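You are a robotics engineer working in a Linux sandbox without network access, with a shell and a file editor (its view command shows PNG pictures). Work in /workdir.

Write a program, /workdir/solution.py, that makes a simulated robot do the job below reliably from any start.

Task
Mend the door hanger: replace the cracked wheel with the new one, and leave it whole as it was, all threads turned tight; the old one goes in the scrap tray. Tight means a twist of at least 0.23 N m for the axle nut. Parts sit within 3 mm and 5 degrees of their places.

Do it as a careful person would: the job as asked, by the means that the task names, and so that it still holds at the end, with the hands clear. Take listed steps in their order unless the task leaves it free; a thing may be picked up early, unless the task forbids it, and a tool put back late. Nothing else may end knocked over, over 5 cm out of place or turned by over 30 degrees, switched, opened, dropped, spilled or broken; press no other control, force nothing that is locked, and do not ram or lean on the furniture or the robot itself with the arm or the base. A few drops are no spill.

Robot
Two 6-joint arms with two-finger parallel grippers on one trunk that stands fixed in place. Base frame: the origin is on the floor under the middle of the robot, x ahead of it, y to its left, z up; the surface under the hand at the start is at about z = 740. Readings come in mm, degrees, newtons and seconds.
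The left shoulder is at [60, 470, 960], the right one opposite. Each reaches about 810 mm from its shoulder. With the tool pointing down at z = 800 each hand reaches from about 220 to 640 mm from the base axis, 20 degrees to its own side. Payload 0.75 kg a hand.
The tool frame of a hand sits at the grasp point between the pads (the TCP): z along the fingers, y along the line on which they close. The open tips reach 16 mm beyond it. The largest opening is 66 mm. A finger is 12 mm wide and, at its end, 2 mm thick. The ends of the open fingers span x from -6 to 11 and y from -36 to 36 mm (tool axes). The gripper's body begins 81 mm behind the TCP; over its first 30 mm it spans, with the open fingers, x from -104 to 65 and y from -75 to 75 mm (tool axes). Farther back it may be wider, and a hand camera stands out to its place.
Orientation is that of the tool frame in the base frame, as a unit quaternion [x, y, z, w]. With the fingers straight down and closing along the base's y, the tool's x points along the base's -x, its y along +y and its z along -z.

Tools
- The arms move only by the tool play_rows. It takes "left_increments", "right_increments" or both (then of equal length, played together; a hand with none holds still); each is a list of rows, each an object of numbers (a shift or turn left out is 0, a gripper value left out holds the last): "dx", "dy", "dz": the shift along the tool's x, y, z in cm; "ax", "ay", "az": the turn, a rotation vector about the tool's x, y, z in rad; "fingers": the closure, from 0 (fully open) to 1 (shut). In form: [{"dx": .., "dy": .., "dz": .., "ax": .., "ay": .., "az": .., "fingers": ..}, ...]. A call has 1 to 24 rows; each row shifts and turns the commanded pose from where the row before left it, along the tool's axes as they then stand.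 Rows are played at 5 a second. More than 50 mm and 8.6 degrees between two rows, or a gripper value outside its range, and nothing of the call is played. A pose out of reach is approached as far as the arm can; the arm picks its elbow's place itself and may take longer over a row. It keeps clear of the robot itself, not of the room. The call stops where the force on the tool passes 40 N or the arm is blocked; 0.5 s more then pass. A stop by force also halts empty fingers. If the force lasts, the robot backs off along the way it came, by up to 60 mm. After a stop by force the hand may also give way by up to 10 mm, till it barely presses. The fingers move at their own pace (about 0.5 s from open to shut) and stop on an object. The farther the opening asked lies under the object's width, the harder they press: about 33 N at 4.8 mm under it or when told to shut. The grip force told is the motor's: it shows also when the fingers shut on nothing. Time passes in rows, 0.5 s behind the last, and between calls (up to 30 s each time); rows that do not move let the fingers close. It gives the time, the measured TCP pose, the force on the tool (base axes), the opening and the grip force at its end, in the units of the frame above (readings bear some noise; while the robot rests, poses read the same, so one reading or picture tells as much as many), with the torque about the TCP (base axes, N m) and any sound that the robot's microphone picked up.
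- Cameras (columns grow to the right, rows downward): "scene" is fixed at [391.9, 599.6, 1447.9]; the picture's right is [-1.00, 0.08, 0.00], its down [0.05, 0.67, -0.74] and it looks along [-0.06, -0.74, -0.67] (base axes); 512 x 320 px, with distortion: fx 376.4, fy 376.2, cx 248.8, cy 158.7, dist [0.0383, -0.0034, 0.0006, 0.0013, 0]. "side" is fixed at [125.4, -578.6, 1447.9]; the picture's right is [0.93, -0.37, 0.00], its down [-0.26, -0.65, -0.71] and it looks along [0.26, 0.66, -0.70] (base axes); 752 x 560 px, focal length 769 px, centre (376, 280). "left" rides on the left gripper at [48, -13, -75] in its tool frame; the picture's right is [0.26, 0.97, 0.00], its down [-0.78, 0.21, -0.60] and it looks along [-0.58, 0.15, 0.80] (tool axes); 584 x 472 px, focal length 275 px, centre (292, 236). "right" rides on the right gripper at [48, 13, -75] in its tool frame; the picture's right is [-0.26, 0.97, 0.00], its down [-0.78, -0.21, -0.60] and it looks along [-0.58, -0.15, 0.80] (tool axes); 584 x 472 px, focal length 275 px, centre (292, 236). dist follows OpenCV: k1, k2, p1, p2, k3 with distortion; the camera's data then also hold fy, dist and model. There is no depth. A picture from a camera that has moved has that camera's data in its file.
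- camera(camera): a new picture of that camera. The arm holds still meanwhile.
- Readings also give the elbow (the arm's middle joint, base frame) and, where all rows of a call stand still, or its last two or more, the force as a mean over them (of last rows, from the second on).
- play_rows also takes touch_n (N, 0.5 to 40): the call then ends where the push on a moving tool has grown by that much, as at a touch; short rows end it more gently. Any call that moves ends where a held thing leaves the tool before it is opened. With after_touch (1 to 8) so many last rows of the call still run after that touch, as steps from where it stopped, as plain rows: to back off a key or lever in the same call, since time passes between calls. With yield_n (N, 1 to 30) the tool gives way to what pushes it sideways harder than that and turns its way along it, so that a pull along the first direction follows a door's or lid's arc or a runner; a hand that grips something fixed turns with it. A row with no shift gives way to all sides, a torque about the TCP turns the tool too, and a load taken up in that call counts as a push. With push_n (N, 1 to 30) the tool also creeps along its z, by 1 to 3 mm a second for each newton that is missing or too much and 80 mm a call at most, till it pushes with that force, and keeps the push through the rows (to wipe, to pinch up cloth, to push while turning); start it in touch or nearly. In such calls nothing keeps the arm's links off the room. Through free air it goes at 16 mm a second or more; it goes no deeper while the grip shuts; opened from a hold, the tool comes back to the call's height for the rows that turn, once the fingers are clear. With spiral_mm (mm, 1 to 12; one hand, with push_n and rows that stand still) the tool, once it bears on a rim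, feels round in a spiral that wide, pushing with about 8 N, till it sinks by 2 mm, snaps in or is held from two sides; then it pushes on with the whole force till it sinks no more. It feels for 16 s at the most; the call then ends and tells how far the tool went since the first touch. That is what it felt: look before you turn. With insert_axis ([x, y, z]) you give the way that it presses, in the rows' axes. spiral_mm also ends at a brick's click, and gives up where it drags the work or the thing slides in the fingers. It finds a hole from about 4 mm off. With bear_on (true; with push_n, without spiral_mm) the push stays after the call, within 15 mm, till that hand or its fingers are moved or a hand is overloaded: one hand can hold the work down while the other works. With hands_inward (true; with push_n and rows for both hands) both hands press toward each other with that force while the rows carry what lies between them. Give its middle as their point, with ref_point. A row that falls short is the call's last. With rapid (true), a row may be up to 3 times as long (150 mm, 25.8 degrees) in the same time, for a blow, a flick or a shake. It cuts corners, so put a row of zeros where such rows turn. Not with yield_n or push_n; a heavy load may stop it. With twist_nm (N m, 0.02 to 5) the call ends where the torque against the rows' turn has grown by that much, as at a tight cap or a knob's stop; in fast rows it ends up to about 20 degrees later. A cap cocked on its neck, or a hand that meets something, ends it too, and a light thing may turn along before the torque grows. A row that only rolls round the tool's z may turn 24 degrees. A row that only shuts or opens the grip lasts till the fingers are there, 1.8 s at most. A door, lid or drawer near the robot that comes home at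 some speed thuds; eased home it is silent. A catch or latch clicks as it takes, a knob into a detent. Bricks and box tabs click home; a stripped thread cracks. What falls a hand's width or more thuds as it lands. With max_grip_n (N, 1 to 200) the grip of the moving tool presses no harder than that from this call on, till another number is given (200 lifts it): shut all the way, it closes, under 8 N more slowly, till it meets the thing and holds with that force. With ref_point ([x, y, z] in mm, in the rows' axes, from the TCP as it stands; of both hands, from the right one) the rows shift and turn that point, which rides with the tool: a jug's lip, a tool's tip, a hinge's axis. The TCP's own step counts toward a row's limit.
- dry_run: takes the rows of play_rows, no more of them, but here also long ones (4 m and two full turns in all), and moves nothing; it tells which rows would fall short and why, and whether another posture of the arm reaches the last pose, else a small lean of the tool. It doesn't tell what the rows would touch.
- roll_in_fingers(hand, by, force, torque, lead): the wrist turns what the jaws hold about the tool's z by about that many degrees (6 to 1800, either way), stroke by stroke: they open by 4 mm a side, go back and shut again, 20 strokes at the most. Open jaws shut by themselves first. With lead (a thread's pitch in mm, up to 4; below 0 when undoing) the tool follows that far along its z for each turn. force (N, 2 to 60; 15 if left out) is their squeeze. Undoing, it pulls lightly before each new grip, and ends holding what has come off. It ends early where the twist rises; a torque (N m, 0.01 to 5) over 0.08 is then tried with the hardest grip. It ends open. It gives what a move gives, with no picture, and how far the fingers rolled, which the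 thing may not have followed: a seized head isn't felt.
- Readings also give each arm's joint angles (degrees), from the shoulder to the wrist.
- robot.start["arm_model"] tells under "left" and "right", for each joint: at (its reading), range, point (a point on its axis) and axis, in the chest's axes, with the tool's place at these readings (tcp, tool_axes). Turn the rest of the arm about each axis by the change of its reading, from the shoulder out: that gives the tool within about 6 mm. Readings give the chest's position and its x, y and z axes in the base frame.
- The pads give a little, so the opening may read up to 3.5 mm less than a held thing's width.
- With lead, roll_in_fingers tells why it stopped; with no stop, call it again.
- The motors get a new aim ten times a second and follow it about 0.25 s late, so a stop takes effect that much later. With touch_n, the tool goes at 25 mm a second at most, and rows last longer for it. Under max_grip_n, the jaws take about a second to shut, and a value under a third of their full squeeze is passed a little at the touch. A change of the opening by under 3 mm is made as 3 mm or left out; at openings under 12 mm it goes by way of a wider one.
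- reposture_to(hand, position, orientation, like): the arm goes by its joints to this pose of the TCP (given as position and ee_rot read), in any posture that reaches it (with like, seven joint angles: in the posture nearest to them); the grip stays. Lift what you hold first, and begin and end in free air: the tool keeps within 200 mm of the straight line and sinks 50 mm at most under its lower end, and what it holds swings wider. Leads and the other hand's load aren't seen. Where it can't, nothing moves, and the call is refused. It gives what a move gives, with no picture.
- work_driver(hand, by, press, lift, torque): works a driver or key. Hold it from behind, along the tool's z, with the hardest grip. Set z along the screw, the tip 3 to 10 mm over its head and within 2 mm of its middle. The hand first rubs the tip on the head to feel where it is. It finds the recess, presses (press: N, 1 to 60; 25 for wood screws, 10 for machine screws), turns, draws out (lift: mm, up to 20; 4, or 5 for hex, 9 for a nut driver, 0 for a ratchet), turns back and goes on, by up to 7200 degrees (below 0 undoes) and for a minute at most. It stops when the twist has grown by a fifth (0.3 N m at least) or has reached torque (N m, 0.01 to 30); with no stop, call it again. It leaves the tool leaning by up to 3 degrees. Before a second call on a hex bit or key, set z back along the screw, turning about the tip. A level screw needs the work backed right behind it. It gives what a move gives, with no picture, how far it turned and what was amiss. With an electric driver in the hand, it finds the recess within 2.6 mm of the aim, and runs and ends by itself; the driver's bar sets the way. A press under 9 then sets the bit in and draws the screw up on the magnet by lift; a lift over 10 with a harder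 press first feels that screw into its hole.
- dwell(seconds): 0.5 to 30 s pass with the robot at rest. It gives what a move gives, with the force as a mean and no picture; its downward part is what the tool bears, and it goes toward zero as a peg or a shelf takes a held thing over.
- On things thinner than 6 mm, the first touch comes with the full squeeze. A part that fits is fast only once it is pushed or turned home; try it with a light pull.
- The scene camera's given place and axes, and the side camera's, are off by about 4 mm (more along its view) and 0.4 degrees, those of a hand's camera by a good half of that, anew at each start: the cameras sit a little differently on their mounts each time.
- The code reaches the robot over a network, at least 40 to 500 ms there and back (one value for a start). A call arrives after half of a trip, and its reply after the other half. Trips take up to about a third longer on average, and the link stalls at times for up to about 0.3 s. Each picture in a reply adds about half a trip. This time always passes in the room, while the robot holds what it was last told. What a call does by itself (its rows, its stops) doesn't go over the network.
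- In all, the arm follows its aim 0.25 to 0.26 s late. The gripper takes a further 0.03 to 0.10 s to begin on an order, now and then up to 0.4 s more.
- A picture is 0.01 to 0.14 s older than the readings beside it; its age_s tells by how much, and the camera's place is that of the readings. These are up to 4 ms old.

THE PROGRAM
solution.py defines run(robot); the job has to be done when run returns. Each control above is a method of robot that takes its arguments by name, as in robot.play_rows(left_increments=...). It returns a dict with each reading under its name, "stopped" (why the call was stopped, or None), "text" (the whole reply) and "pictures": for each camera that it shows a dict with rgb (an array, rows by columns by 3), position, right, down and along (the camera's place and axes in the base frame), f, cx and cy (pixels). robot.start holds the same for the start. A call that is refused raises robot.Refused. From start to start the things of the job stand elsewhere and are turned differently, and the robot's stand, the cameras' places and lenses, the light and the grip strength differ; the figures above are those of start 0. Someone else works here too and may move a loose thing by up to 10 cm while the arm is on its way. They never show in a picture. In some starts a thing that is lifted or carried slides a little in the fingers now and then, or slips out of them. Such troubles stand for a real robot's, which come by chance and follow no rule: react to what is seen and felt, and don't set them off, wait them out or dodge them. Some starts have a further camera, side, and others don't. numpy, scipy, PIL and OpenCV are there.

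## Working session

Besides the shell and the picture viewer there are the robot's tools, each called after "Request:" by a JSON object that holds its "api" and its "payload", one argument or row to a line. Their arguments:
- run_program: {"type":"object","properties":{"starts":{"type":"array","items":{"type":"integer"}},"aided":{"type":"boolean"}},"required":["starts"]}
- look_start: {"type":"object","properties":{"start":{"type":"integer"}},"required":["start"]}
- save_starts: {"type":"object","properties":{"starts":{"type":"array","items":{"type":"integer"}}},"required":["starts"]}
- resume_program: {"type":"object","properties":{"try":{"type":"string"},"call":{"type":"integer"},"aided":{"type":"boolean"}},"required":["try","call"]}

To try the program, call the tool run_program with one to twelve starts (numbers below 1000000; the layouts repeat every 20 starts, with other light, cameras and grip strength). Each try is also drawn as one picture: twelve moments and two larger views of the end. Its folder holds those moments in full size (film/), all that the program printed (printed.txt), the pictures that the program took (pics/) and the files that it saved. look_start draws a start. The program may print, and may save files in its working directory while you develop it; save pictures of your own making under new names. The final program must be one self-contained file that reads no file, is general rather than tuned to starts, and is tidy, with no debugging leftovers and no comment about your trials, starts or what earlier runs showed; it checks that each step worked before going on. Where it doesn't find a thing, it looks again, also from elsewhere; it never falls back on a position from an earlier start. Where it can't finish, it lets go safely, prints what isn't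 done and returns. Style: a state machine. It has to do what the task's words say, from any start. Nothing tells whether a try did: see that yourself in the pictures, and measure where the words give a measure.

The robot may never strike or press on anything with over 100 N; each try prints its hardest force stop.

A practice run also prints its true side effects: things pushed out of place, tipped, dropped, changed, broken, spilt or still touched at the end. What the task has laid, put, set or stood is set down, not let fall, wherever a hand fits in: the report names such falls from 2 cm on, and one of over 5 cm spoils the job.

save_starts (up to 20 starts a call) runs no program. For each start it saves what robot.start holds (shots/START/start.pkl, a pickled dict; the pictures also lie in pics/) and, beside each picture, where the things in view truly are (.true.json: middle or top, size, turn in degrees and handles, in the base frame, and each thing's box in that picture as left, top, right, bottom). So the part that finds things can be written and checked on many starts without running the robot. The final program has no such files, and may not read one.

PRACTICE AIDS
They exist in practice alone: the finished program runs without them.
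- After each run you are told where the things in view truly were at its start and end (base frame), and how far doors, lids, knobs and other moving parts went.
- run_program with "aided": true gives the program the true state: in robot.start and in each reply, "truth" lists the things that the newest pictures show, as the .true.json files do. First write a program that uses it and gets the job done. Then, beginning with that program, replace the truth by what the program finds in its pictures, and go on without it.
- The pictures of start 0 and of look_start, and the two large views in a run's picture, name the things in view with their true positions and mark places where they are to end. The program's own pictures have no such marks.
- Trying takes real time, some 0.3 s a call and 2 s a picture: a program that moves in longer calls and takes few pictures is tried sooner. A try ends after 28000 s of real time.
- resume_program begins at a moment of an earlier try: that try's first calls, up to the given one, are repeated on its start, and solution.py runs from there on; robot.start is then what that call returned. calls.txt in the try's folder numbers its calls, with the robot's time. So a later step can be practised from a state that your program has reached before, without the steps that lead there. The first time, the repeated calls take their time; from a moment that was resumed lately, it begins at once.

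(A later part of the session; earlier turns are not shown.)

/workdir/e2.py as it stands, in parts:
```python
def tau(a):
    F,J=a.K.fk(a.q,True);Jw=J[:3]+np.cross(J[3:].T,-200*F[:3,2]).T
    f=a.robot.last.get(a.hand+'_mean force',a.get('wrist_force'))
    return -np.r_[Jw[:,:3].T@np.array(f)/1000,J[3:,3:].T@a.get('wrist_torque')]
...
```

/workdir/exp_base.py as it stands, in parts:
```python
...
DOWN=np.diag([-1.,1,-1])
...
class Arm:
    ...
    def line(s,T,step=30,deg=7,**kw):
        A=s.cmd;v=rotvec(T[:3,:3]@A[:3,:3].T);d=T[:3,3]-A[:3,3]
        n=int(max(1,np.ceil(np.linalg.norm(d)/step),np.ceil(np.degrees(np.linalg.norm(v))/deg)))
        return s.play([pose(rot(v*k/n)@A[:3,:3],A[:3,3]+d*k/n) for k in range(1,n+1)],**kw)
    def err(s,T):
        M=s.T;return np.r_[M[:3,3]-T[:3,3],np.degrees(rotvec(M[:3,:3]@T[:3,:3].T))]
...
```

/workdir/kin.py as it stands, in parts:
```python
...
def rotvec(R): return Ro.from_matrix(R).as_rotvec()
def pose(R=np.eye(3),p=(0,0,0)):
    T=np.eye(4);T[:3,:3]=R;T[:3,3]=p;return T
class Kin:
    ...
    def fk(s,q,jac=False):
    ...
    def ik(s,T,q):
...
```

```bash
cd /workdir; d=$(ls -d runs/* | tail -1); cat $d/printed.txt | head -100
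```

```text
probe [(('141.0', '0.0'), np.float64(137.5)), (('330.0', '0.0'), np.float64(243.0)), (('320.0', '0.0'), np.float64(145.5))]
[46.03 62.83 18.41  0.04 98.8  46.  ]
joint 1
0.3 [ 0.15  1.26 -0.33 -0.08  0.08  0.12] [-0.28 -0.47 -0.08  0.04 -0.27 -0.  ]
0.6 [ 0.11  2.36 -4.22 -0.01  2.31  0.11] [-0.15  1.6   0.74  0.1   0.3  -0.05]
0.9 [ 0.12  2.36  0.51 -0.02 -0.25  0.11] [-0.39 -1.66 -0.58  0.07 -0.31 -0.01]
1.2 [ 0.12  2.64 -3.42 -0.04  1.83  0.11] [ 0.01  1.65  0.73 -0.08  0.27 -0.01]
1.5 [ 0.08  2.66 -0.53 -0.03  0.3   0.14] [-0.13 -0.73 -0.22  0.05 -0.28 -0.01]
1.8 [ 0.09  2.7   0.11 -0.03 -0.28  0.14] [-0.21 -0.71 -0.14  0.05 -0.26 -0.03]
1.5 [ 0.09  2.62 -1.09 -0.06  0.61  0.14] [-0.05 -0.07 -0.18  0.01  0.31 -0.01]
1.2 [ 0.09  2.65 -3.44 -0.04  1.97  0.14] [-0.16  1.66  0.75  0.11 -0.28 -0.06]
0.9 [ 0.05  2.82 -3.99  0.05  2.2   0.13] [-0.22  1.53  0.7   0.09  0.16 -0.  ]
0.6 [ 0.03  3.05 -4.84  0.07  2.58  0.13] [-0.06  1.36  0.64  0.08  0.23 -0.01]
0.3 [ 0.03  3.   -4.8   0.07  2.6   0.13] [-0.25  0.56  0.26  0.11  0.3  -0.01]
0.0 [ 0.02  3.3  -5.62  0.07  2.96  0.12] [-0.02  0.17  0.07 -0.1   0.23  0.03]
-0.3 [ 0.02  2.94 -4.91  0.16  2.63  0.13] [ 0.05 -0.49 -0.23  0.08 -0.1  -0.01]
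-0.6 [ 0.04  2.48 -1.82  0.11  0.99  0.13] [-0.24 -3.35 -1.48 -0.05 -0.3   0.01]
-0.9 [ 0.04  2.63 -4.09  0.13  2.2   0.13] [-0.02 -2.73 -1.36 -0.08  0.28 -0.01]
-1.2 [ 0.02  1.19 -0.41  0.16  0.09  0.13] [-0.01 -3.42 -1.45 -0.02 -0.27  0.01]
-1.5 [ 0.05  1.1  -3.51  0.15  1.9   0.14] [-0.24 -1.58 -0.82 -0.    0.25 -0.03]
-1.8 [ 0.03  0.38 -0.01  0.18  0.01  0.13] [ 0.05 -3.33 -1.48 -0.04  0.24  0.03]
-2.1 [ 0.    0.68 -4.99  0.16  2.73  0.12] [-0.06  0.15  0.05 -0.13  0.21  0.03]
-2.4 [ 0.03  0.44 -4.5   0.05  2.46  0.13] [ 0.17 -0.3  -0.14 -0.12 -0.03  0.05]
-2.7 [ 0.04  0.57 -4.81  0.15  2.61  0.14] [-0.22 -0.7  -0.35  0.06  0.11 -0.01]
-3.0 [ 0.03 -0.5  -0.67  0.15  0.44  0.13] [-0.11 -3.33 -1.43 -0.03 -0.31 -0.  ]
-2.7 [ 0.04 -1.24  0.4   0.19 -0.26  0.14] [ 0.07 -2.97 -1.36 -0.03  0.27  0.04]
-2.4 [ 0.04 -1.22  0.46  0.19 -0.23  0.14] [ 0.05 -2.22 -0.81 -0.05 -0.18  0.02]
-2.1 [ 0.04 -1.29  0.6   0.19 -0.3   0.14] [-0.05 -1.47 -0.63 -0.04 -0.13 -0.01]
-1.8 [ 0.04 -1.25 -1.56  0.15  1.04  0.14] [ 0.09  1.21  0.53 -0.14 -0.29  0.05]
-1.5 [ 0.04 -1.18  1.28  0.16 -0.57  0.13] [-0.18 -0.97 -0.37 -0.07  0.02  0.01]
-1.2 [ 0.06  0.53 -4.09  0.09  2.19  0.14] [ 0.12  1.9   0.88 -0.09  0.32  0.04]
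-0.9 [ 0.07  0.38 -1.17  0.11  0.67  0.14] [-0.02 -0.    0.09  0.02 -0.27 -0.  ]
-0.6 [ 0.06  0.47  1.37  0.08 -0.73  0.14] [-0.11 -2.26 -0.79 -0.07 -0.3   0.02]
-0.3 [ 0.07  0.35  1.05  0.08 -0.42  0.14] [-0.08 -1.53 -0.78 -0.03  0.01  0.  ]
0.0 [ 0.06  0.33  2.21  0.09 -1.13  0.14] [ 0.05 -2.03 -0.83 -0.03  0.25  0.03]
probe [(('141.0', '0.0'), np.float64(137.5)), (('328.0', '0.0'), np.float64(243.0)), (('320.0', '0.0'), np.float64(145.5))]
joint 2
0.2 [ 0.1   0.33  2.1   0.1  -0.92  0.15] [ 0.08 -1.69 -0.77 -0.04  0.29  0.01]
0.4 [ 0.07  0.25  0.98  0.08 -0.29  0.09] [ 0.02 -0.87 -0.48 -0.05  0.26  0.01]
0.6 [ 0.08  0.29 -0.5   0.08  0.62  0.1 ] [-0.24  1.66  0.57  0.08  0.27 -0.  ]
0.8 [ 0.07  0.38  0.57  0.08 -0.02  0.09] [-0.24  0.49  0.39  0.1  -0.25 -0.02]
1.0 [ 0.08  0.5  -0.6  -0.01  0.99  0.14] [ 0.31  1.28  0.5  -0.1   0.07  0.  ]
0.8 [ 0.09  0.68  2.56 -0.03 -0.94  0.14] [-0.02 -1.24 -0.4   0.11 -0.27 -0.02]
0.6 [ 0.1   0.6   1.54 -0.03 -0.35  0.15] [ 0.04 -1.18 -0.77  0.1   0.3  -0.01]
0.4 [ 0.09  1.86 -4.01 -0.01  2.43  0.15] [-0.07  1.71  0.77  0.11  0.31 -0.02]
0.2 [ 0.07  1.24 -0.93  0.05  0.7   0.14] [-0.34 -2.77 -1.23  0.04  0.2  -0.03]
0.0 [ 0.11  2.06 -4.71  0.05  2.71  0.16] [-0.07  1.8   0.85  0.02  0.28  0.02]
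-0.2 [ 0.08  1.85 -4.03  0.07  2.    0.1 ] [-0.1   0.93  0.48  0.1  -0.26 -0.02]
-0.4 [ 0.08  1.8  -2.41  0.05  1.29  0.14] [-0.24 -0.44 -0.14  0.04 -0.3  -0.01]
-0.6 [ 0.08  1.78 -1.82  0.01  0.58  0.14] [-0.13 -1.45 -0.6  -0.06 -0.3   0.06]
-0.8 [ 0.06  1.78 -2.62  0.08  1.08  0.14] [ 0.14 -0.82 -0.47 -0.04  0.3  -0.01]
-1.0 [ 0.08  1.76 -3.81  0.04  1.53  0.14] [ 0.34  0.42  0.19 -0.08 -0.29  0.04]
-0.8 [ 0.09  1.34 -0.82  0.05  0.11  0.1 ] [-0.12 -2.79 -1.28  0.    0.31  0.03]
-0.6 [ 0.1   1.34 -0.91  0.01  0.14  0.1 ] [-0.02 -1.33 -0.73  0.03  0.08  0.01]
-0.4 [ 0.09  0.6  -0.52  0.04  0.07  0.1 ] [ 0.24 -1.83 -0.83 -0.01  0.01  0.01]
-0.2 [ 0.08  0.66  1.65  0.05 -1.04  0.14] [ 0.13 -1.9  -0.65 -0.01  0.26 -0.01]
0.0 [ 0.09  0.63  0.68  0.05 -0.28  0.1 ] [ 0.16 -0.65 -0.38 -0.08  0.04  0.05]
probe [(('141.0', '0.0'), np.float64(137.5)), (('331.0', '0.0'), np.float64(243.0)), (('320.0', '0.0'), np.float64(145.5))]
joint 4
0.15 [ 0.09  0.59  0.69  0.05 -0.31  0.1 ] [ 0.07 -0.83 -0.44  0.01  0.03  0.04]
0.3 [ 0.1   0.57  0.3  -0.01  0.13  0.1 ] [ 0.14 -0.19 -0.3  -0.08  0.31  0.05]
0.45 [ 0.11  0.59  0.38 -0.    0.19  0.1 ] [ 0.18 -0.71 -0.15 -0.08 -0.29  0.01]
0.6 [ 0.13  0.54  0.17 -0.03  0.6   0.11] [ 0.09 -0.86 -0.49 -0.12  0.27  0.09]
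0.75 [ 0.13  0.57  0.1  -0.03  0.64  0.11] [-0.1  -0.37 -0.07 -0.11 -0.15 -0.01]
0.6 [ 0.13  0.58  0.11 -0.05  0.63  0.11] [ 0.29 -0.14  0.05 -0.05 -0.13 -0.01]
0.45 [ 0.13  1.07 -2.61 -0.06  1.91  0.11] [ 0.09  1.93  0.83 -0.05  0.25  0.05]
0.3 [ 0.13  1.2   1.22 -0.04 -0.37  0.11] [ 0.05 -2.91 -1.13  0.07 -0.19 -0.01]
0.15 [ 0.13  1.15  1.28 -0.04 -0.39  0.11] [ 0.15 -2.63 -1.01  0.11 -0.14  0.01]
0.0 [ 0.11  1.02 -1.89 -0.01  1.2   0.11] [-0.14  1.02  0.36  0.08  0.28 -0.02]
-0.15 [ 0.12  1.29 -3.03 -0.01  1.56  0.11] [-0.1   1.08  0.43  0.06  0.27 -0.01]
-0.3 [ 0.1   1.44 -3.43  0.04  1.7   0.1 ] [-0.19  1.96  0.88  0.05  0.3   0.01]
-0.45 [ 0.11  1.36 -2.41  0.04  0.91  0.11] [-0.01  0.59  0.35  0.07 -0.28  0.01]
-0.6 [ 0.11  1.39 -2.4   0.08  0.91  0.11] [-0.15  0.69  0.4   0.09 -0.31 -0.02]
-0.75 [ 0.09  1.45 -3.32  0.07  1.21  0.1 ] [-0.24  1.43  0.63  0.06  0.27  0.01]
-0.6 [ 0.09  1.43 -3.25  0.07  1.18  0.1 ] [-0.29  1.13  0.54  0.09  0.05 -0.02]
-0.45 [ 0.09  1.45 -3.24  0.07  1.18  0.15] [-0.19  1.14  0.57  0.07  0.01 -0.03]
-0.3 [ 0.09  1.5   0.9   0.06 -0.88  0.15] [-0.18 -2.41 -0.97  0.07 -0.05  0.04]
-0.15 [ 0.11  1.28  1.71  0.03 -1.27  0.16] [-0.32 -3.62 -1.34 -0.02 -0.05 -0.01]
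0.0 [ 0.11  1.22  1.77  0.03 -1.29  0.16] [ 0.13 -3.62 -1.38  0.01  0.02  0.02]
probe [(('141.0', '0.0'), np.float64(137.5)), (('331.0', '0.0'), np.float64(243.0)), (('320.0', '0.0'), np.float64(145.5))]
joint 0
0.08 [ 0.1   0.62  2.66  0.06 -1.5   0.15] [ 0.14 -3.38 -1.18 -0.03  0.26  0.03]
0.16 [ 0.1   0.63  2.3   0.06 -1.32  0.15] [ 0.22 -2.66 -1.42 -0.03  0.28  0.03]
0.24 [ 0.2   0.5   0.5   0.08 -0.21  0.1 ] [ 0.1  -0.71 -0.54 -0.05  0.3  -0.01]
0.32 [ 0.27  0.46 -0.91  0.07  0.41  0.13] [ 0.32  1.1   0.34 -0.05  0.26 -0.02]
0.4 [ 0.34  0.48 -1.    0.07  0.5   0.11] [ 0.07  1.03  0.39 -0.06  0.25 -0.04]
0.32 [ 0.35  0.48 -1.    0.07  0.52  0.11] [ 0.06  1.12  0.42 -0.05  0.27 -0.01]
0.24 [ 0.35  0.57 -0.2   0.07  0.14  0.12] [ 0.03  0.17  0.1  -0.03  0.   -0.05]
0.16 [ 0.37  0.58 -1.7   0.07  0.91  0.02] [-0.08  1.98  0.81 -0.05  0.28 -0.02]
0.08 [ 0.35  0.61 -1.45  0.07  0.86  0.01] [-0.21  1.44  0.76 -0.06 -0.31 -0.04]
0.0 [ 0.3   0.61 -1.43 -0.05  0.83  0.13] [-0.26  0.96  0.47 -0.13 -0.17  0.02]
-0.08 [ 0.21  0.63 -0.91 -0.04  0.64  0.15] [-0.31  0.48  0.33 -0.09 -0.31  0.02]
-0.16 [ 0.19  0.65 -0.9  -0.04  0.65  0.14] [-0.21  0.61  0.39 -0.07 -0.22  0.04]
-0.24 [ 0.13  0.65 -0.42 -0.06  0.32  0.11] [-0.19  0.1   0.05 -0.08  0.13  0.02]
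-0.32 [ 0.02  0.65 -0.42 -0.08  0.31  0.11] [-0.21  0.18 -0.1  -0.08  0.29 -0.02]
-0.4 [-0.2   0.66 -0.91 -0.01  0.53  0.12] [-0.29  0.72  0.3   0.08 -0.09 -0.02]
-0.32 [-0.2   0.66 -0.49 -0.01  0.34  0.06] [-0.08  0.15  0.21  0.06 -0.3  -0.02]
-0.24 [-0.2   0.69 -0.4  -0.01  0.3   0.06] [ 0.03  0.    0.14  0.1  -0.32  0.01]
-0.16 [-0.18  0.67 -0.09 -0.03  0.15  0.07] [ 0.34 -0.43 -0.04  0.02 -0.28  0.01]
-0.08 [-0.14  0.67 -0.02 -0.02  0.08  0.1 ] [ 0.22 -0.29  0.03  0.09 -0.27  0.03]
```

```bash
cd /workdir; sed -n '1,4p' e2.py >> exp_base.py; cat > e3.py <<'E'
def main(robot):
    a=Arm(robot,'right');l=Arm(robot,'left')
    l.line(pose(DOWN,[300,330,1050]))
    base=np.array([470,-45,890.]);T=pose(DOWN,base)
    a.line(T)
    q0=a.K.ik(a.cmd,a.qr)
    def pr(): print(a.err(T),np.degrees(a.q-q0),tau(a))
    print('dwell')
    for i in range(6): robot.dwell(seconds=1.0);pr()
    print('zero')
    for i in range(8): robot.play_rows(right_increments=[{'dx':0}]*3);pr()
    print('tiny')
    for i in range(8): robot.play_rows(right_increments=[{'dx':0.001*(-1)**i},{},{}]);pr()
    print('small')
    for i in range(8): robot.play_rows(right_increments=[{'dz':0.02*(-1)**i},{},{}]);pr()
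    print('there and back')
    for i in range(8): robot.play_rows(right_increments=[{'dz':0.1},{'dz':-0.1},{},{}]);pr()
    print('roll')
    for i in range(8): robot.play_rows(right_increments=[{'az':0.3*(-1)**i},{},{}]);pr()
    print('fingers')
    for i in range(8): robot.play_rows(right_increments=[{'fingers':0.3+0.2*(-1)**i}]);pr()
    print('touch')
    for i in range(8): robot.play_rows(right_increments=[{'dz':0.1},{'dz':-0.1},{},{}],touch_n=35);pr()
    print('left moves')
    for i in range(4): robot.play_rows(left_increments=[{'dz':0.1},{'dz':-0.1},{},{}]);pr()
    print('reposture')
    for i in range(6): r=robot.reposture_to(hand='right',position=list(base),orientation=[0,1,0,0]);pr()
    print(r['text'])
E
cat kin.py exp_base.py e3.py > solution.py
```

```text
(no output)
```

Request:
{"api": "run_program", "payload": {
  "starts": [1],
  "aided": true
}}

```text
start 1: the program ran to its end; ended at 103 s after 74 calls; force stops 0; side effects: none; picture: runs/006_start1/film.png
truly, at the start (base frame, mm): new wheel middle [310.0, -262.0, 751.0], turned -91.0 degrees; cheek plate middle [470.0, -77.0, 818.0], turned -90.0 degrees; axle nut middle [470.0, -45.0, 826.0], turned -90.0 degrees; axle nut middle [470.0, -109.0, 826.0], turned -90.0 degrees; cracked wheel middle [470.0, -45.0, 794.0], turned -90.0 degrees; scrap top [326.0, 188.0, 744.0], turned -117.0 degrees; scrap tray middle [326.0, 188.0, 754.0], turned -117.0 degrees; star knob middle [340.0, 349.0, 754.0], turned 0.0 degrees; brass liner middle [420.0, 359.0, 762.0], turned 0.0 degrees; drill bushing middle [480.0, 359.0, 763.0], turned 0.0 degrees; combination spanner middle [354.0, -53.0, 757.0], turned -87.0 degrees; thumb nut middle [267.0, 342.0, 749.0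], turned 0.0 degrees; hanger strap middle [470.0, 7.0, 801.0], turned -90.0 degrees; spanner rest middle [354.0, -53.0, 747.0], turned -87.0 degrees; stop pin middle [540.0, 359.0, 772.0], turned 0.0 degrees; brass liner middle [420.0, 421.0, 762.0], turned 0.0 degrees
truly, at the end (base frame, mm): new wheel middle [310.0, -262.0, 751.0], turned -91.0 degrees; cheek plate middle [470.0, -77.0, 818.0], turned -90.0 degrees; axle nut middle [470.0, -45.0, 826.0], turned -90.0 degrees; axle nut middle [470.0, -109.0, 826.0], turned -90.0 degrees; cracked wheel middle [470.0, -45.0, 794.0], turned -90.0 degrees; scrap top [326.0, 188.0, 744.0], turned -117.0 degrees; hanger strap middle [470.0, 7.0, 801.0], turned -90.0 degrees; combination spanner middle [354.0, -53.0, 757.0], turned -87.0 degrees; spanner rest middle [354.0, -53.0, 747.0], turned -87.0 degrees; leaflet middle [680.0, 47.0, 873.0], turned -71.0 degrees; star knob middle [340.0, 349.0, 754.0], turned 0.0 degrees; scrap tray middle [326.0, 188.0, 754.0], turned -117.0 degrees; thumb nut middle [267.0, 342.0, 749.0], turned 0.0 degrees; star knob middle [340.0, 429.0, 754.0], turned 0.0 degrees; brass liner middle [420.0, 359.0, 762.0], turned 0.0 degrees; thick washer middle [270.0, 405.0, 744.0], turned 0.0 degrees
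7  -0.11] [ 0.01  2.21 -0.18  0.   -0.08  0.11] [-0.17 -2.97 -1.17  0.08 -0.31  0.01]
[ -0.1   -0.3  -10.7   -0.69   0.57  -0.11] [ 0.    2.09 -2.1  -0.04  0.91  0.1 ] [ 0.06 -1.26 -0.7   0.06  0.3  -0.01]
[ -0.5   -0.3  -12.9   -0.8    0.8   -0.11] [ 0.01  2.11 -1.71 -0.    0.69  0.11] [-0.16 -1.61 -0.83  0.05  0.23  0.02]
[ -0.4   -0.2  -12.4   -0.69   0.69  -0.11] [ 0.01  2.07 -1.73 -0.    0.67  0.11] [ 0.02 -1.3  -0.68  0.07  0.13  0.01]
[ -1.1   -1.   -17.4   -1.15   1.15  -0.11] [ 0.01  2.06 -0.73  0.    0.2   0.11] [-0.01 -2.41 -1.02  0.07 -0.31  0.01]
left moves
[ -1.2   -1.1  -17.6   -1.15   1.15  -0.11] [-0.01  2.03 -0.65  0.05  0.18  0.11] [ 0.03 -2.46 -0.97  0.05 -0.3   0.02]
[ -1.2   -1.1  -17.6   -1.15   1.15  -0.11] [-0.01  1.97 -0.52  0.05  0.11  0.11] [-0.06 -2.47 -0.97  0.05 -0.3  -0.02]
[ -1.2   -1.1  -17.4   -1.15   1.15  -0.11] [-0.01  1.95 -0.52  0.05  0.12  0.11] [ 0.04 -2.73 -1.1   0.09 -0.29 -0.01]
[ -1.2   -1.1  -17.2   -1.15   1.15  -0.11] [-0.01  1.89 -0.43  0.05  0.08  0.11] [ 0.17 -2.4  -0.96  0.06 -0.23 -0.  ]
reposture
[ -2.7   -2.9  -25.4   -1.95   1.72  -0.11] [ 0.01  1.94  1.06 -0.06 -0.51  0.11] [ 0.47 -2.12 -0.72 -0.09 -0.27  0.03]
[ -2.8   -3.1  -25.9   -1.95   1.72  -0.11] [ 0.01  1.91  1.21 -0.06 -0.58  0.11] [-0.51 -1.83 -0.57 -0.06 -0.3   0.03]
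[ -2.8   -3.1  -25.8   -1.95   1.72  -0.11] [ 0.02  1.9   1.21 -0.11 -0.57  0.11] [-0.12 -1.83 -0.58 -0.07 -0.25  0.  ]
[ -2.8   -3.1  -25.7   -1.95   1.72  -0.11] [ 0.02  1.86  1.27 -0.11 -0.6   0.11] [-0.27 -1.64 -0.5  -0.06 -0.23 -0.01]
[ -2.8   -3.1  -25.6   -1.95   1.72  -0.11] [ 0.02  1.85  1.27 -0.11 -0.6   0.11] [ 0.06 -1.94 -0.68 -0.07 -0.22  0.  ]
[ -2.8   -3.1  -25.5   -1.95   1.72  -0.11] [ 0.02  1.85  1.27 -0.11 -0.59  0.11] [ 0.18 -1.93 -0.68 -0.11 -0.2   0.03]
time_s: 102.9
left_position: [299.6, 330.6, 1050.7]
left_ee_rot: [-0.001, 1.0, -0.002, 0.001]
left_wrist_force: [-0.5, -1.1, 0.3]
left_wrist_torque: [0.08, 0.05, 0.02]
left_grip_width: 65.9
left_gripper_force: 0.2
left_joint angles: [30.1, -15.5, 0.0, 108.3, 0.1, 87.1, 30.2]
left_elbow: [40.0, 481.0, 1265.0]
right_position: [467.2, -48.1, 864.5]
right_ee_rot: [0.001, 1.0, -0.017, -0.015]
right_wrist_force: [9.1, 9.0, -1.0]
right_wrist_torque: [-0.07, 0.21, 0.03]
right_grip_width: 59.1
right_gripper_force: 0.1
right_joint angles: [46.0, 64.7, 0.0, 19.7, -0.1, 98.2, 46.1]
right_elbow: [266.0, -257.1, 1035.0]
chest position: [0.1, -0.1, 960.0]
chest axes: [[1.0, 0.0, 0.0], [0.0, 1.0, 0.0], [0.0, 0.0, 1.0]]
```

```bash
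cd /workdir; d=$(ls -d runs/* | tail -1); cat $d/printed.txt | head -72
```

```text
dwell
[-1.    0.7   2.9  -0.11  0.    0.  ] [ 0.14  1.2  -2.97 -0.06  1.85  0.11] [-0.31  1.65  0.82  0.03 -0.26 -0.03]
[-0.9   0.8   2.3  -0.11  0.    0.  ] [ 0.13  1.25 -2.93 -0.04  1.79  0.11] [-0.26  1.66  0.82  0.05 -0.19 -0.01]
[-0.8   0.7   1.9  -0.11  0.    0.  ] [ 0.12  1.28 -2.93 -0.05  1.77  0.1 ] [-0.22  1.51  0.75  0.07 -0.23 -0.05]
[-0.5   0.5   1.9  -0.23  0.11  0.  ] [ 0.09  1.28 -2.93 -0.05  1.77  0.09] [-0.13  1.3   0.65  0.03 -0.23 -0.05]
[-0.5   0.4   1.5  -0.23  0.11  0.  ] [ 0.08  1.3  -2.88 -0.05  1.74  0.09] [-0.13  1.28  0.64  0.04 -0.22 -0.05]
[-0.5   0.5   1.2  -0.23  0.11  0.  ] [ 0.09  1.3  -2.82 -0.05  1.68  0.09] [-0.12  1.28  0.63  0.06 -0.22 -0.03]
zero
[-0.5   0.4   1.   -0.23  0.11  0.  ] [ 0.08  1.33 -2.84 -0.05  1.7   0.09] [-0.12  1.13  0.56  0.05 -0.18 -0.04]
[-0.5   0.4   0.8  -0.23  0.11  0.  ] [ 0.08  1.34 -2.84 -0.05  1.69  0.09] [-0.02  0.98  0.47  0.06 -0.2  -0.03]
[-0.5   0.2   0.5  -0.23  0.11  0.  ] [ 0.07  1.36 -2.82 -0.06  1.7   0.08] [-0.21  0.97  0.47  0.03 -0.16  0.01]
[-0.5   0.1   0.3  -0.23  0.11 -0.11] [ 0.06  1.38 -2.81 -0.05  1.71  0.13] [-0.03  1.17  0.57  0.07 -0.16 -0.02]
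[-0.5   0.1   0.1  -0.23  0.23 -0.11] [ 0.05  1.39 -2.8  -0.02  1.7   0.13] [-0.02  0.85  0.41  0.03 -0.11 -0.03]
[-0.4   0.1   0.   -0.23  0.23 -0.11] [ 0.04  1.41 -2.81 -0.02  1.69  0.12] [ 0.01  0.97  0.47 -0.   -0.11 -0.01]
[-0.7   0.4  -0.2  -0.23  0.23 -0.11] [ 0.08  1.42 -2.8  -0.01  1.68  0.14] [-0.03  0.85  0.41  0.07 -0.11 -0.04]
[-0.7   0.4  -0.3  -0.34  0.23 -0.11] [ 0.09  1.43 -2.8  -0.04  1.68  0.14] [ 0.1   1.01  0.49  0.02 -0.11 -0.06]
tiny
[-0.7   0.3  -0.4  -0.34  0.23 -0.11] [ 0.08  1.45 -2.82 -0.05  1.7   0.14] [ 0.08  0.79  0.38  0.05 -0.09 -0.05]
[-0.7   0.3  -0.6  -0.34  0.23 -0.11] [ 0.08  1.47 -2.82 -0.05  1.7   0.14] [ 0.02  0.85  0.41  0.01 -0.12  0.03]
[-0.7   0.3  -0.7  -0.34  0.23 -0.11] [ 0.08  1.46 -2.79 -0.05  1.66  0.14] [-0.03  0.65  0.31  0.   -0.1  -0.02]
[-0.7   0.   -0.9  -0.34  0.23 -0.11] [ 0.07  1.47 -2.76 -0.05  1.69  0.13] [-0.05  0.73  0.35  0.04 -0.09 -0.02]
[-0.7   0.   -1.   -0.34  0.23 -0.11] [ 0.07  1.48 -2.76 -0.05  1.69  0.13] [-0.1   0.66  0.31  0.03 -0.06 -0.02]
[-0.7   0.   -1.1  -0.34  0.23 -0.11] [ 0.07  1.49 -2.76 -0.05  1.68  0.13] [-0.01  0.78  0.37  0.   -0.07 -0.03]
[-0.7   0.   -1.2  -0.34  0.23 -0.11] [ 0.07  1.5  -2.76 -0.05  1.68  0.13] [ 0.09  0.75  0.36  0.03 -0.04  0.01]
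[-0.7  -0.1  -1.3  -0.34  0.23 -0.11] [ 0.06  1.5  -2.75 -0.05  1.69  0.13] [-0.07  0.78  0.38  0.03 -0.05  0.02]
small
[-0.7  -0.1  -1.4  -0.34  0.23 -0.11] [ 0.06  1.48 -2.68 -0.05  1.65  0.13] [ 0.14  0.5   0.23  0.03 -0.06 -0.05]
[-0.5   0.   -1.5  -0.34  0.23 -0.11] [ 0.05  1.5  -2.7  -0.05  1.61  0.13] [ 0.19  0.55  0.27  0.01 -0.04  0.04]
[-0.5   0.   -1.6  -0.34  0.23 -0.11] [ 0.05  1.52 -2.73 -0.05  1.62  0.13] [ 0.02  1.1   0.54  0.02 -0.2  -0.05]
[-0.4   0.   -1.8  -0.34  0.23 -0.11] [ 0.05  1.54 -2.73 -0.05  1.6   0.12] [ 0.19  0.74  0.36  0.03 -0.16 -0.05]
[-0.4   0.1  -1.9  -0.34  0.34 -0.11] [ 0.04  1.55 -2.73 -0.02  1.59  0.12] [-0.18  0.78  0.37  0.02 -0.16 -0.03]
[-0.4   0.1  -2.   -0.34  0.34 -0.11] [ 0.04  1.56 -2.73 -0.02  1.58  0.12] [-0.05  0.87  0.42 -0.02 -0.12 -0.04]
[-0.4   0.1  -2.1  -0.34  0.34 -0.11] [ 0.04  1.57 -2.73 -0.02  1.58  0.12] [-0.04  0.91  0.45  0.03 -0.11 -0.03]
[ 0.6   1.2   3.3   0.23 -0.23 -0.11] [ 0.05  1.78 -4.2  -0.03  2.12  0.13] [ 0.    1.55  0.72 -0.    0.26  0.01]
there and back
[ 0.4   0.9   3.2   0.11 -0.11 -0.11] [ 0.04  1.89 -4.39 -0.03  2.33  0.12] [-0.11  1.84  0.86  0.02  0.3  -0.03]
[ 0.4   1.    2.6   0.   -0.11 -0.11] [ 0.06  2.17 -4.84 -0.06  2.55  0.13] [-0.01  1.52  0.72 -0.    0.3  -0.02]
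[ 0.5   1.    2.7   0.11 -0.11 -0.11] [ 0.04  2.29 -5.12 -0.03  2.67  0.12] [-0.18  2.06  0.99  0.    0.17  0.01]
[ 0.6   1.    2.7   0.11 -0.11 -0.11] [ 0.03  2.22 -4.96 -0.03  2.57  0.12] [-0.08  1.78  0.86  0.01  0.25 -0.01]
[ 0.6   1.    2.5   0.11 -0.11 -0.11] [ 0.03  2.27 -5.02 -0.03  2.59  0.12] [-0.08  1.65  0.8   0.05  0.2  -0.01]
[ 0.7   1.    2.5   0.11 -0.11 -0.11] [ 0.02  2.4  -5.29 -0.01  2.71  0.12] [-0.35  1.7   0.83  0.    0.06 -0.01]
[ 0.7   1.    2.3   0.11 -0.11 -0.11] [ 0.02  2.35 -5.15 -0.01  2.64  0.12] [-0.04  1.5   0.73 -0.    0.16  0.  ]
[ 0.7   1.    2.1   0.11 -0.11 -0.11] [ 0.02  2.37 -5.15 -0.01  2.63  0.12] [ 0.12  1.6   0.78  0.04  0.13 -0.03]
roll
[ -1.     0.4   -8.7   -0.58   0.69 -16.91] [ 0.03  2.02 -2.35  0.21  1.17 16.93] [-0.02  0.09  0.09 -0.11 -0.27  0.06]
[ 0.4   0.7   0.9   0.    0.   -0.23] [ 0.    2.23 -4.63  0.05  2.42  0.22] [-0.12  1.3   0.63 -0.14  0.02  0.02]
[  0.1    0.3   -3.1   -0.23   0.23 -16.91] [ 0.01  2.16 -3.71  0.01  1.92 16.91] [-0.04  0.33  0.13  0.08  0.27  0.05]
[ 0.2   0.6   0.9  -0.11  0.11 -0.34] [ 0.01  2.51 -5.2   0.05  2.8   0.39] [ 0.08  1.21  0.58 -0.1   0.33 -0.01]
[  0.6    0.8   -2.4   -0.12   0.12 -16.91] [-0.01  2.21 -3.95  0.06  1.89 16.91] [-0.14  0.59  0.3   0.06  0.32  0.02]
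[ 0.2   0.9  -0.6   0.    0.11 -0.34] [ 0.02  2.4  -4.69  0.08  2.41  0.39] [-0.43  0.87  0.4  -0.13  0.29  0.  ]
[ -0.2    0.2   -6.8   -0.46   0.35 -17.02] [ 0.01  2.12 -2.92  0.06  1.43 17.02] [-0.08 -0.61 -0.33  0.06  0.3  -0.  ]
[-0.3   0.1  -6.6  -0.34  0.46 -0.11] [-0.    2.15 -3.01  0.08  1.52  0.11] [ 0.01 -0.61 -0.25 -0.07  0.19  0.  ]
fingers
[ 0.2   0.7   0.2   0.    0.11 -0.11] [ 0.01  2.54 -5.13  0.08  2.7   0.12] [-0.21  0.7   0.32  0.11  0.27 -0.03]
[ 0.4   0.6   0.4   0.    0.11 -0.11] [-0.01  2.4  -4.87  0.08  2.55  0.11] [ 0.16  0.09  0.04 -0.11  0.06  0.02]
[ 0.4   0.5   0.4  -0.11  0.   -0.11] [ 0.02  2.31 -4.7  -0.04  2.49  0.11] [ 0.2  -0.05 -0.02 -0.06 -0.08  0.03]
[ 0.5   0.5   0.3  -0.11  0.   -0.11] [ 0.01  2.24 -4.54 -0.05  2.38  0.11] [ 0.07 -0.05 -0.01 -0.07 -0.3  -0.01]
[ 0.3   0.4   0.5  -0.11  0.11 -0.11] [ 0.01  2.59 -5.28 -0.01  2.84  0.11] [ 0.15  0.09  0.04  0.12  0.31 -0.01]
[ 0.4   0.4   0.7  -0.11  0.11 -0.11] [ 0.    2.53 -5.19 -0.01  2.79  0.11] [ 0.14  0.17  0.07 -0.08  0.14  0.07]
[ 0.4   0.4   0.6  -0.11  0.   -0.11] [ 0.01  2.29 -4.7  -0.05  2.51  0.11] [ 0.07  0.29  0.15 -0.1  -0.25  0.06]
[ 0.2   0.5   1.   -0.11  0.11 -0.11] [ 0.02  2.61 -5.43 -0.01  2.94  0.12] [-0.1   0.29  0.13  0.11  0.28  0.01]
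touch
[ 0.3   0.5   1.2  -0.11  0.11 -0.11] [ 0.01  2.63 -5.5  -0.01  2.96  0.11] [ 0.01  1.61  0.79  0.08 -0.13 -0.02]
[ 0.5   0.7   1.1   0.    0.   -0.11] [ 0.01  2.44 -5.1  -0.01  2.66  0.11] [-0.09  1.52  0.75  0.08 -0.31 -0.03]
[-0.3   0.1  -8.7  -0.57  0.46 -0.11] [ 0.04  2.2  -2.71 -0.03  1.29  0.12] [-0.02 -0.1   0.    0.09 -0.31 -0.01]
[ -1.7   -1.6  -21.8   -1.37   1.37  -0.11] [ 0.01  2.21 -0.18  0.   -0.08  0.11] [-0.17 -2.97 -1.17  0.08 -0.31  0.01]
[ -0.1   -0.3  -10.7   -0.69   0.57  -0.11] [ 0.    2.09 -2.1  -0.04  0.91  0.1 ] [ 0.06 -1.26 -0.7   0.06  0.3  -0.01]
[ -0.5   -0.3  -12.9   -0.8    0.8   -0.11] [ 0.01  2.11 -1.71 -0.    0.69  0.11] [-0.16 -1.61 -0.83  0.05  0.23  0.02]
[ -0.4   -0.2  -12.4   -0.69   0.69  -0.11] [ 0.01  2.07 -1.73 -0.    0.67  0.11] [ 0.02 -1.3  -0.68  0.07  0.13  0.01]
[ -1.1   -1.   -17.4   -1.15   1.15  -0.11] [ 0.01  2.06 -0.73  0.    0.2   0.11] [-0.01 -2.41 -1.02  0.07 -0.31  0.01]
left moves
[ -1.2   -1.1  -17.6   -1.15   1.15  -0.11] [-0.01  2.03 -0.65  0.05  0.18  0.11] [ 0.03 -2.46 -0.97  0.05 -0.3   0.02]
```

```bash
cd /workdir; cat > a2.py <<'E'
from kin import *
import pickle,re
np.set_printoptions(precision=2,suppress=True,linewidth=200)
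L=pickle.load(open('runs/006_start1/log.pkl','rb'))
K=Kin(L[0][2],'right')
print(L[0][2]['arm_model']['right'])
for n,k,r in L[::8]+L[-3:]:
    if 'time_s' not in r: continue
    q=np.radians(np.array(r['right_joint angles'])[K.use]);F=K.fk(q)
    print(np.degrees(q),F[:3,3]-r['right_position'],np.degrees(rotvec(F[:3,:3]@Ro.from_quat(r['right_ee_rot']).as_matrix().T)),r['right_elbow'],np.linalg.norm(r['right_elbow']-K.pt[1]).round(1),np.linalg.norm(np.array(r['right_position'])-200*Ro.from_quat(r['right_ee_rot']).as_matrix()[:,2]-r['right_elbow']).round(1))
for s in range(20):
    r=pickle.load(open(f'shots/{s}/start.pkl','rb'))
    q=np.radians(np.array(r['right_joint angles'])[K.use]);F=K.fk(q)
    P=np.array(r['arm_model']['right']['point'])
    print(np.degrees(q),F[:3,3]-r['right_position'],np.degrees(rotvec(F[:3,:3]@Ro.from_quat(r['right_ee_rot']).as_matrix().T)),np.linalg.norm(P[3]-P[1]).round(1),np.linalg.norm(P[5]-P[3]).round(1),np.linalg.norm(r['arm_model']['right']['tcp']-P[5]).round(1))
E
python3 a2.py
```

```text
{'at': [50.42, 8.3, 0.0, 77.94, -0.04, 94.32, 50.29], 'range': [[-175.0, 175.0], [-104.0, 70.0], [0.0, 0.0], [2.0, 178.0], [-175.0, 175.0], [-105.0, 126.0], [-175.0, 175.0]], 'point': [[60.0, -470.0, -48.0], [60.0, -470.0, 0.0], [60.0, -470.0, 0.0], [125.1, -391.2, 288.3], [252.3, -237.4, 301.4], [315.9, -160.5, 307.9], [315.3, -161.3, 203.2]], 'axis': [[0.0, 0.0, 1.0], [-0.7708, 0.6371, 0.0], [0.0, 0.0, 0.0], [-0.7708, 0.6371, 0.0], [0.6357, 0.7691, 0.0655], [-0.7707, 0.6372, -0.0008], [-0.0056, -0.008, -1.0]], 'slides': [False, False, False, False, False, False, False], 'tcp': [314.8, -162.1, 108.2], 'tool_axes': [[-1.0, -0.0015, 0.0048], [-0.0015, 1.0, -0.008], [-0.0048, -0.008, -1.0]]}
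[50.4  8.3 77.9  0.  94.3 50.3] [0.22 0.15 0.01] [ 0.07  0.04 -0.06] [124.9, -390.9, 1247.9] 305.5 299.7
[ 46.1  64.1  15.6   0.  100.5  46.1] [ 0.03 -0.2   0.17] [ 0.08 -0.03 -0.04] [265.1, -257.0, 1037.0] 305.6 300.6
[ 46.1  64.2  15.6   0.  100.5  46.1] [ 0.15 -0.19  0.64] [ 0.13 -0.07  0.07] [265.1, -257.0, 1037.0] 305.6 300.7
[ 46.1  64.3  15.6   0.  100.4  46.1] [0.31 0.47 0.61] [ 0.13 -0.07  0.07] [264.8, -257.0, 1035.9] 305.1 300.6
[ 46.1  64.6  14.2   0.  100.9  46.1] [-0.01  0.2   0.12] [-0.01 -0.03  0.07] [265.9, -255.9, 1034.9] 306.3 299.4
[ 46.   65.2  13.3   0.  101.5  46.1] [ 0.23 -0.74 -0.25] [-0.12  0.06 -0.03] [265.9, -256.0, 1032.0] 305.6 300.3
[ 46.   65.   15.4   0.1 100.3  46.1] [ 0.38 -0.23 -0.28] [-0.09  0.05 -0.01] [266.1, -256.0, 1033.1] 306.0 299.5
[ 46.   65.5  13.    0.  101.7  46.1] [ 0.5  -0.47 -0.71] [-0.03 -0.03 -0.03] [266.9, -255.9, 1030.0] 305.9 300.1
[46.  64.9 17.7  0.  99.  46.1] [ 0.34 -0.49 -0.29] [-0.01 -0.09 -0.03] [265.9, -256.0, 1033.1] 305.8 300.3
[46.  64.7 19.7 -0.1 98.2 46.1] [ 0.43 -0.56 -0.19] [ 0.   -0.04 -0.04] [266.1, -256.0, 1034.1] 306.2 299.8
[46.  64.7 19.7 -0.1 98.2 46.1] [ 0.43 -0.56 -0.19] [ 0.   -0.04 -0.04] [266.1, -256.0, 1034.1] 306.2 299.8
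[46.  64.7 19.7 -0.1 98.2 46.1] [ 0.43 -0.56 -0.29] [ 0.   -0.04 -0.04] [266.2, -257.1, 1034.1] 305.5 300.5
[46.  64.7 19.7 -0.1 98.2 46.1] [ 0.43 -0.56 -0.39] [ 0.   -0.04 -0.04] [266.0, -257.1, 1035.0] 305.6 300.6
[50.   6.3 74.7 -0.1 99.7 49.8] [ 0.13  0.03 -0.44] [-0.14 -0.02  0.03] 305.8 300.0 199.7
[50.4  8.3 77.9  0.  94.3 50.3] [0.22 0.15 0.01] [ 0.07  0.04 -0.06] 305.9 300.0 199.7
[59.7  8.6 75.2  0.  96.8 59.6] [ 0.22 -0.15 -0.01] [-0.06  0.02 -0.06] 305.8 300.1 199.7
[51.  12.1 74.8  0.1 93.6 51.2] [-0.27 -0.03  0.64] [ 0.13 -0.    0.11] 305.9 300.0 199.8
[53.  21.8 69.2  0.  89.7 52.9] [0.13 0.12 0.17] [0.01 0.03 0.06] 305.9 300.0 199.8
[51.9 17.  72.2  0.1 91.6 51.8] [ 0.02 -0.3  -0.05] [ 0.    0.06 -0.05] 305.9 300.1 199.8
[43.2 17.9 80.9  0.1 81.9 43. ] [-0.42 -0.1  -0.55] [0.05 0.07 0.03] 305.9 300.0 199.8
[40.5  7.3 79.4  0.  93.9 40.5] [ 0.42 -0.26  0.54] [-0.05 -0.05 -0.04] 305.8 300.0 199.7
[59.9 10.9 73.   0.  96.7 59.7] [-0.21  0.02 -0.03] [-0.06 -0.09  0.04] 305.9 300.0 199.7
[ 50.1   7.4  70.8  -0.1 102.4  49.9] [-0.08  0.09  0.15] [-0.07 -0.08  0.02] 305.9 299.9 199.8
[38.4 -1.8 83.8  0.  98.4 38.3] [ 0.05 -0.15  0.03] [-0.02 -0.08  0.06] 305.9 300.0 199.7
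[59.7  9.5 76.3  0.  94.9 59.7] [ 0.39 -0.14 -0.2 ] [-0.03 -0.04 -0.04] 305.9 300.0 199.8
[49.8  4.5 77.5  0.  98.6 49.6] [-0.12 -0.29  0.42] [-0.   -0.01  0.04] 305.9 300.0 199.8
[ 56.1  38.   41.2   0.1 101.6  56. ] [-0.32  0.13 -0.36] [-0.04  0.02 -0.04] 305.8 300.0 199.7
[43.2 18.  80.8  0.  81.9 43. ] [ 0.26  0.17 -0.31] [-0.14  0.    0.05] 305.8 299.9 199.7
[33.7 14.3 81.5  0.1 85.  33.6] [ 0.01 -0.47 -0.15] [-0.14  0.1  -0.06] 305.9 300.0 199.7
[50.1  6.5 80.4 -0.1 93.8 50. ] [ 0.15 -0.46 -0.48] [-0.14 -0.02 -0.06] 305.9 300.0 199.8
[40.4  6.4 84.9  0.  89.3 40.2] [0.2  0.02 0.55] [ 0.07 -0.05  0.04] 305.8 300.0 199.7
[42.5 15.6 84.2  0.  80.9 42.4] [ 0.08 -0.11  0.24] [-0.02  0.01  0.06] 305.8 300.0 199.8
[51.7 15.7 75.9  0.  89.1 51.6] [ 0.05 -0.3  -0.21] [-0.09 -0.08 -0.05] 305.8 300.0 199.7
```

```bash
cd /workdir; cat > e4.py <<'E'
def main(robot):
    a=Arm(robot,'right');l=Arm(robot,'left')
    l.line(pose(DOWN,[300,330,1050]))
    base=np.array([400,13,845.]);T=pose(DOWN,base)
    a.line(pose(DOWN,[380,0,900]));a.line(T)
    q0=a.K.ik(a.cmd,a.qr)
    def pr(): print(a.err(T),np.degrees(a.q-q0),tau(a))
    def test(name,n,rows,**k):
        print(name)
        for i in range(n): robot.play_rows(right_increments=rows(i),**k);pr()
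    test('z .2 up',12,lambda i:[{'dz':-0.02},{},{}])
    test('tb .3',8,lambda i:[{'dz':0.03},{'dz':-0.03},{},{}])
    test('tb 1',12,lambda i:[{'dz':0.1},{'dz':-0.1},{},{}])
    test('tb roll',12,lambda i:[{'az':0.1},{'az':-0.1},{},{}])
    test('radial .2 in',12,lambda i:[{'dx':0.0115,'dy':-0.0164},{},{}])
    test('10x.1 up',12,lambda i:[{'dz':-0.01}]*10+[{},{}])
    test('fingers',8,lambda i:[{'fingers':0.3+0.2*(-1)**i},{},{}])
E
cat kin.py exp_base.py e4.py > solution.py
```

```text
(no output)
```

Request:
{"api": "run_program", "payload": {
  "starts": [1],
  "aided": true
}}

```text
start 1: the program ran to its end; ended at 136 s after 79 calls; force stops 0; side effects: none; picture: runs/007_start1/film.png
truly, at the start (base frame, mm): new wheel middle [310.0, -262.0, 751.0], turned -91.0 degrees; cheek plate middle [470.0, -77.0, 818.0], turned -90.0 degrees; axle nut middle [470.0, -45.0, 826.0], turned -90.0 degrees; axle nut middle [470.0, -109.0, 826.0], turned -90.0 degrees; cracked wheel middle [470.0, -45.0, 794.0], turned -90.0 degrees; scrap top [326.0, 188.0, 744.0], turned -117.0 degrees; scrap tray middle [326.0, 188.0, 754.0], turned -117.0 degrees; star knob middle [340.0, 349.0, 754.0], turned 0.0 degrees; brass liner middle [420.0, 359.0, 762.0], turned 0.0 degrees; drill bushing middle [480.0, 359.0, 763.0], turned 0.0 degrees; combination spanner middle [354.0, -53.0, 757.0], turned -87.0 degrees; thumb nut middle [267.0, 342.0, 749.0], turned 0.0 degrees; hanger strap middle [470.0, 7.0, 801.0], turned -90.0 degrees; spanner rest middle [354.0, -53.0, 747.0], turned -87.0 degrees; stop pin middle [540.0, 359.0, 772.0], turned 0.0 degrees; brass liner middle [420.0, 421.0, 762.0], turned 0.0 degrees
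truly, at the end (base frame, mm): new wheel middle [310.0, -262.0, 751.0], turned -91.0 degrees; brass collar middle [470.0, -45.0, 809.0], turned -90.0 degrees; cheek plate middle [470.0, -77.0, 818.0], turned -90.0 degrees; axle nut middle [470.0, -45.0, 826.0], turned -90.0 degrees; axle nut middle [470.0, -109.0, 826.0], turned -90.0 degrees; cracked wheel middle [470.0, -45.0, 794.0], turned -90.0 degrees; scrap top [326.0, 188.0, 744.0], turned -117.0 degrees; hanger strap middle [470.0, 7.0, 801.0], turned -90.0 degrees; combination spanner middle [354.0, -53.0, 757.0], turned -87.0 degrees; spanner rest middle [354.0, -53.0, 747.0], turned -87.0 degrees; scrap tray middle [326.0, 188.0, 754.0], turned -117.0 degrees; leaflet middle [680.0, 47.0, 873.0], turned -71.0 degrees; star knob middle [340.0, 349.0, 754.0], turned 0.0 degrees; thumb nut middle [267.0, 342.0, 749.0], turned 0.0 degrees; star knob middle [340.0, 429.0, 754.0], turned 0.0 degrees; brass liner middle [420.0, 359.0, 762.0], turned 0.0 degrees
7  0.76 -0.13 -0.1   0.27] [-0.08 -1.84  0.22 -0.04 -0.27 -0.01]
[ -2.2   -3.6  -11.8   -1.15   0.69  -0.23] [ 0.02  0.73  0.82 -0.13 -0.12  0.27] [-0.04 -1.79  0.15  0.02 -0.24 -0.02]
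10x.1 up
[ -2.7   -4.4  -13.4   -1.38   0.92  -0.23] [ 0.01  0.64  1.31 -0.11 -0.31  0.26] [-0.11 -2.49 -0.72 -0.03  0.1  -0.03]
[ -2.7   -4.4  -12.4   -1.38   0.8   -0.23] [ 0.02  0.58  1.24 -0.14 -0.2   0.27] [ 0.02 -2.21 -1.21 -0.02  0.25 -0.02]
[ -2.5   -4.2  -10.1   -1.26   0.8   -0.23] [-0.    0.49  0.98 -0.1   0.07  0.26] [ 0.03 -2.06 -1.41  0.    0.27 -0.02]
[-2.3  -4.   -8.7  -1.26  0.69 -0.34] [ 0.    0.42  0.85 -0.13  0.16  0.31] [ 0.02 -1.78 -1.04 -0.03  0.01  0.02]
[-1.7  -3.4  -5.4  -1.15  0.57 -0.34] [-0.01  0.36  0.33 -0.15  0.52  0.31] [ 0.   -1.51 -0.35  0.03 -0.03 -0.01]
[-1.6  -3.3  -4.7  -1.03  0.57 -0.34] [-0.02  0.3   0.32 -0.12  0.53  0.3 ] [-0.06 -1.59 -0.62 -0.02  0.15  0.  ]
[-1.8  -3.3  -3.8  -1.03  0.57 -0.34] [-0.    0.24  0.26 -0.12  0.66  0.31] [ 0.02 -1.69 -0.93  0.    0.29 -0.02]
[-1.8  -3.5  -3.1  -1.15  0.57 -0.34] [-0.01  0.21  0.19 -0.15  0.81  0.31] [ 0.06 -1.79 -0.94 -0.02  0.24 -0.02]
[-2.   -4.2  -1.8  -1.15  0.69 -0.34] [-0.04  0.15  0.07 -0.12  1.15  0.29] [-0.06 -1.7  -1.37  0.02  0.25 -0.  ]
[-1.6  -3.5  -0.9  -1.15  0.57 -0.34] [-0.02  0.15 -0.13 -0.15  1.15  0.3 ] [-0.09 -1.6  -0.59  0.02  0.16 -0.06]
[-1.7  -3.9   0.1  -1.15  0.57 -0.34] [-0.03  0.07 -0.15 -0.15  1.32  0.3 ] [-0.24 -1.46 -1.06  0.01  0.26 -0.01]
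[-1.5  -3.9   1.1  -1.15  0.57 -0.34] [-0.05  0.04 -0.27 -0.16  1.43  0.29] [-0.16 -1.64 -0.94 -0.    0.27 -0.  ]
fingers
[-1.2  -3.    6.9  -0.92  0.46  0.  ] [-0.03  0.03 -1.38 -0.14  2.31 -0.02] [ 0.04 -0.62 -0.25 -0.05 -0.24  0.03]
[-0.9  -2.6   6.9  -0.8   0.46  0.  ] [-0.04 -0.   -1.31 -0.12  2.12 -0.02] [ 0.22 -0.55  0.26 -0.06 -0.31 -0.01]
[-1.6  -3.4   3.1  -1.03  0.46  0.  ] [-0.01 -0.01 -0.57 -0.16  1.66 -0.01] [ 0.1  -1.3   0.27 -0.05 -0.26  0.01]
[-1.9  -3.8   3.4  -1.03  0.57  0.  ] [-0.02 -0.04 -0.56 -0.13  1.81 -0.02] [ 0.15 -1.12 -0.88 -0.05  0.27  0.  ]
[-0.9  -2.6   7.2  -0.69  0.34  0.  ] [-0.03 -0.05 -1.27 -0.13  2.1  -0.02] [ 0.06 -0.33 -0.17 -0.06 -0.02 -0.01]
[-1.4  -3.4   3.4  -0.92  0.46  0.  ] [-0.03 -0.08 -0.49 -0.14  1.59 -0.02] [-0.03 -1.04  0.3  -0.06 -0.28  0.01]
[-1.8  -3.9   3.8  -1.15  0.57  0.  ] [-0.02 -0.11 -0.51 -0.16  1.81 -0.02] [ 0.08 -0.91 -0.7  -0.05  0.26  0.01]
[-1.1  -3.    8.5  -0.8   0.34  0.  ] [-0.03 -0.13 -1.37 -0.15  2.36 -0.02] [ 0.13 -0.29 -0.82 -0.02 -0.02  0.  ]
```

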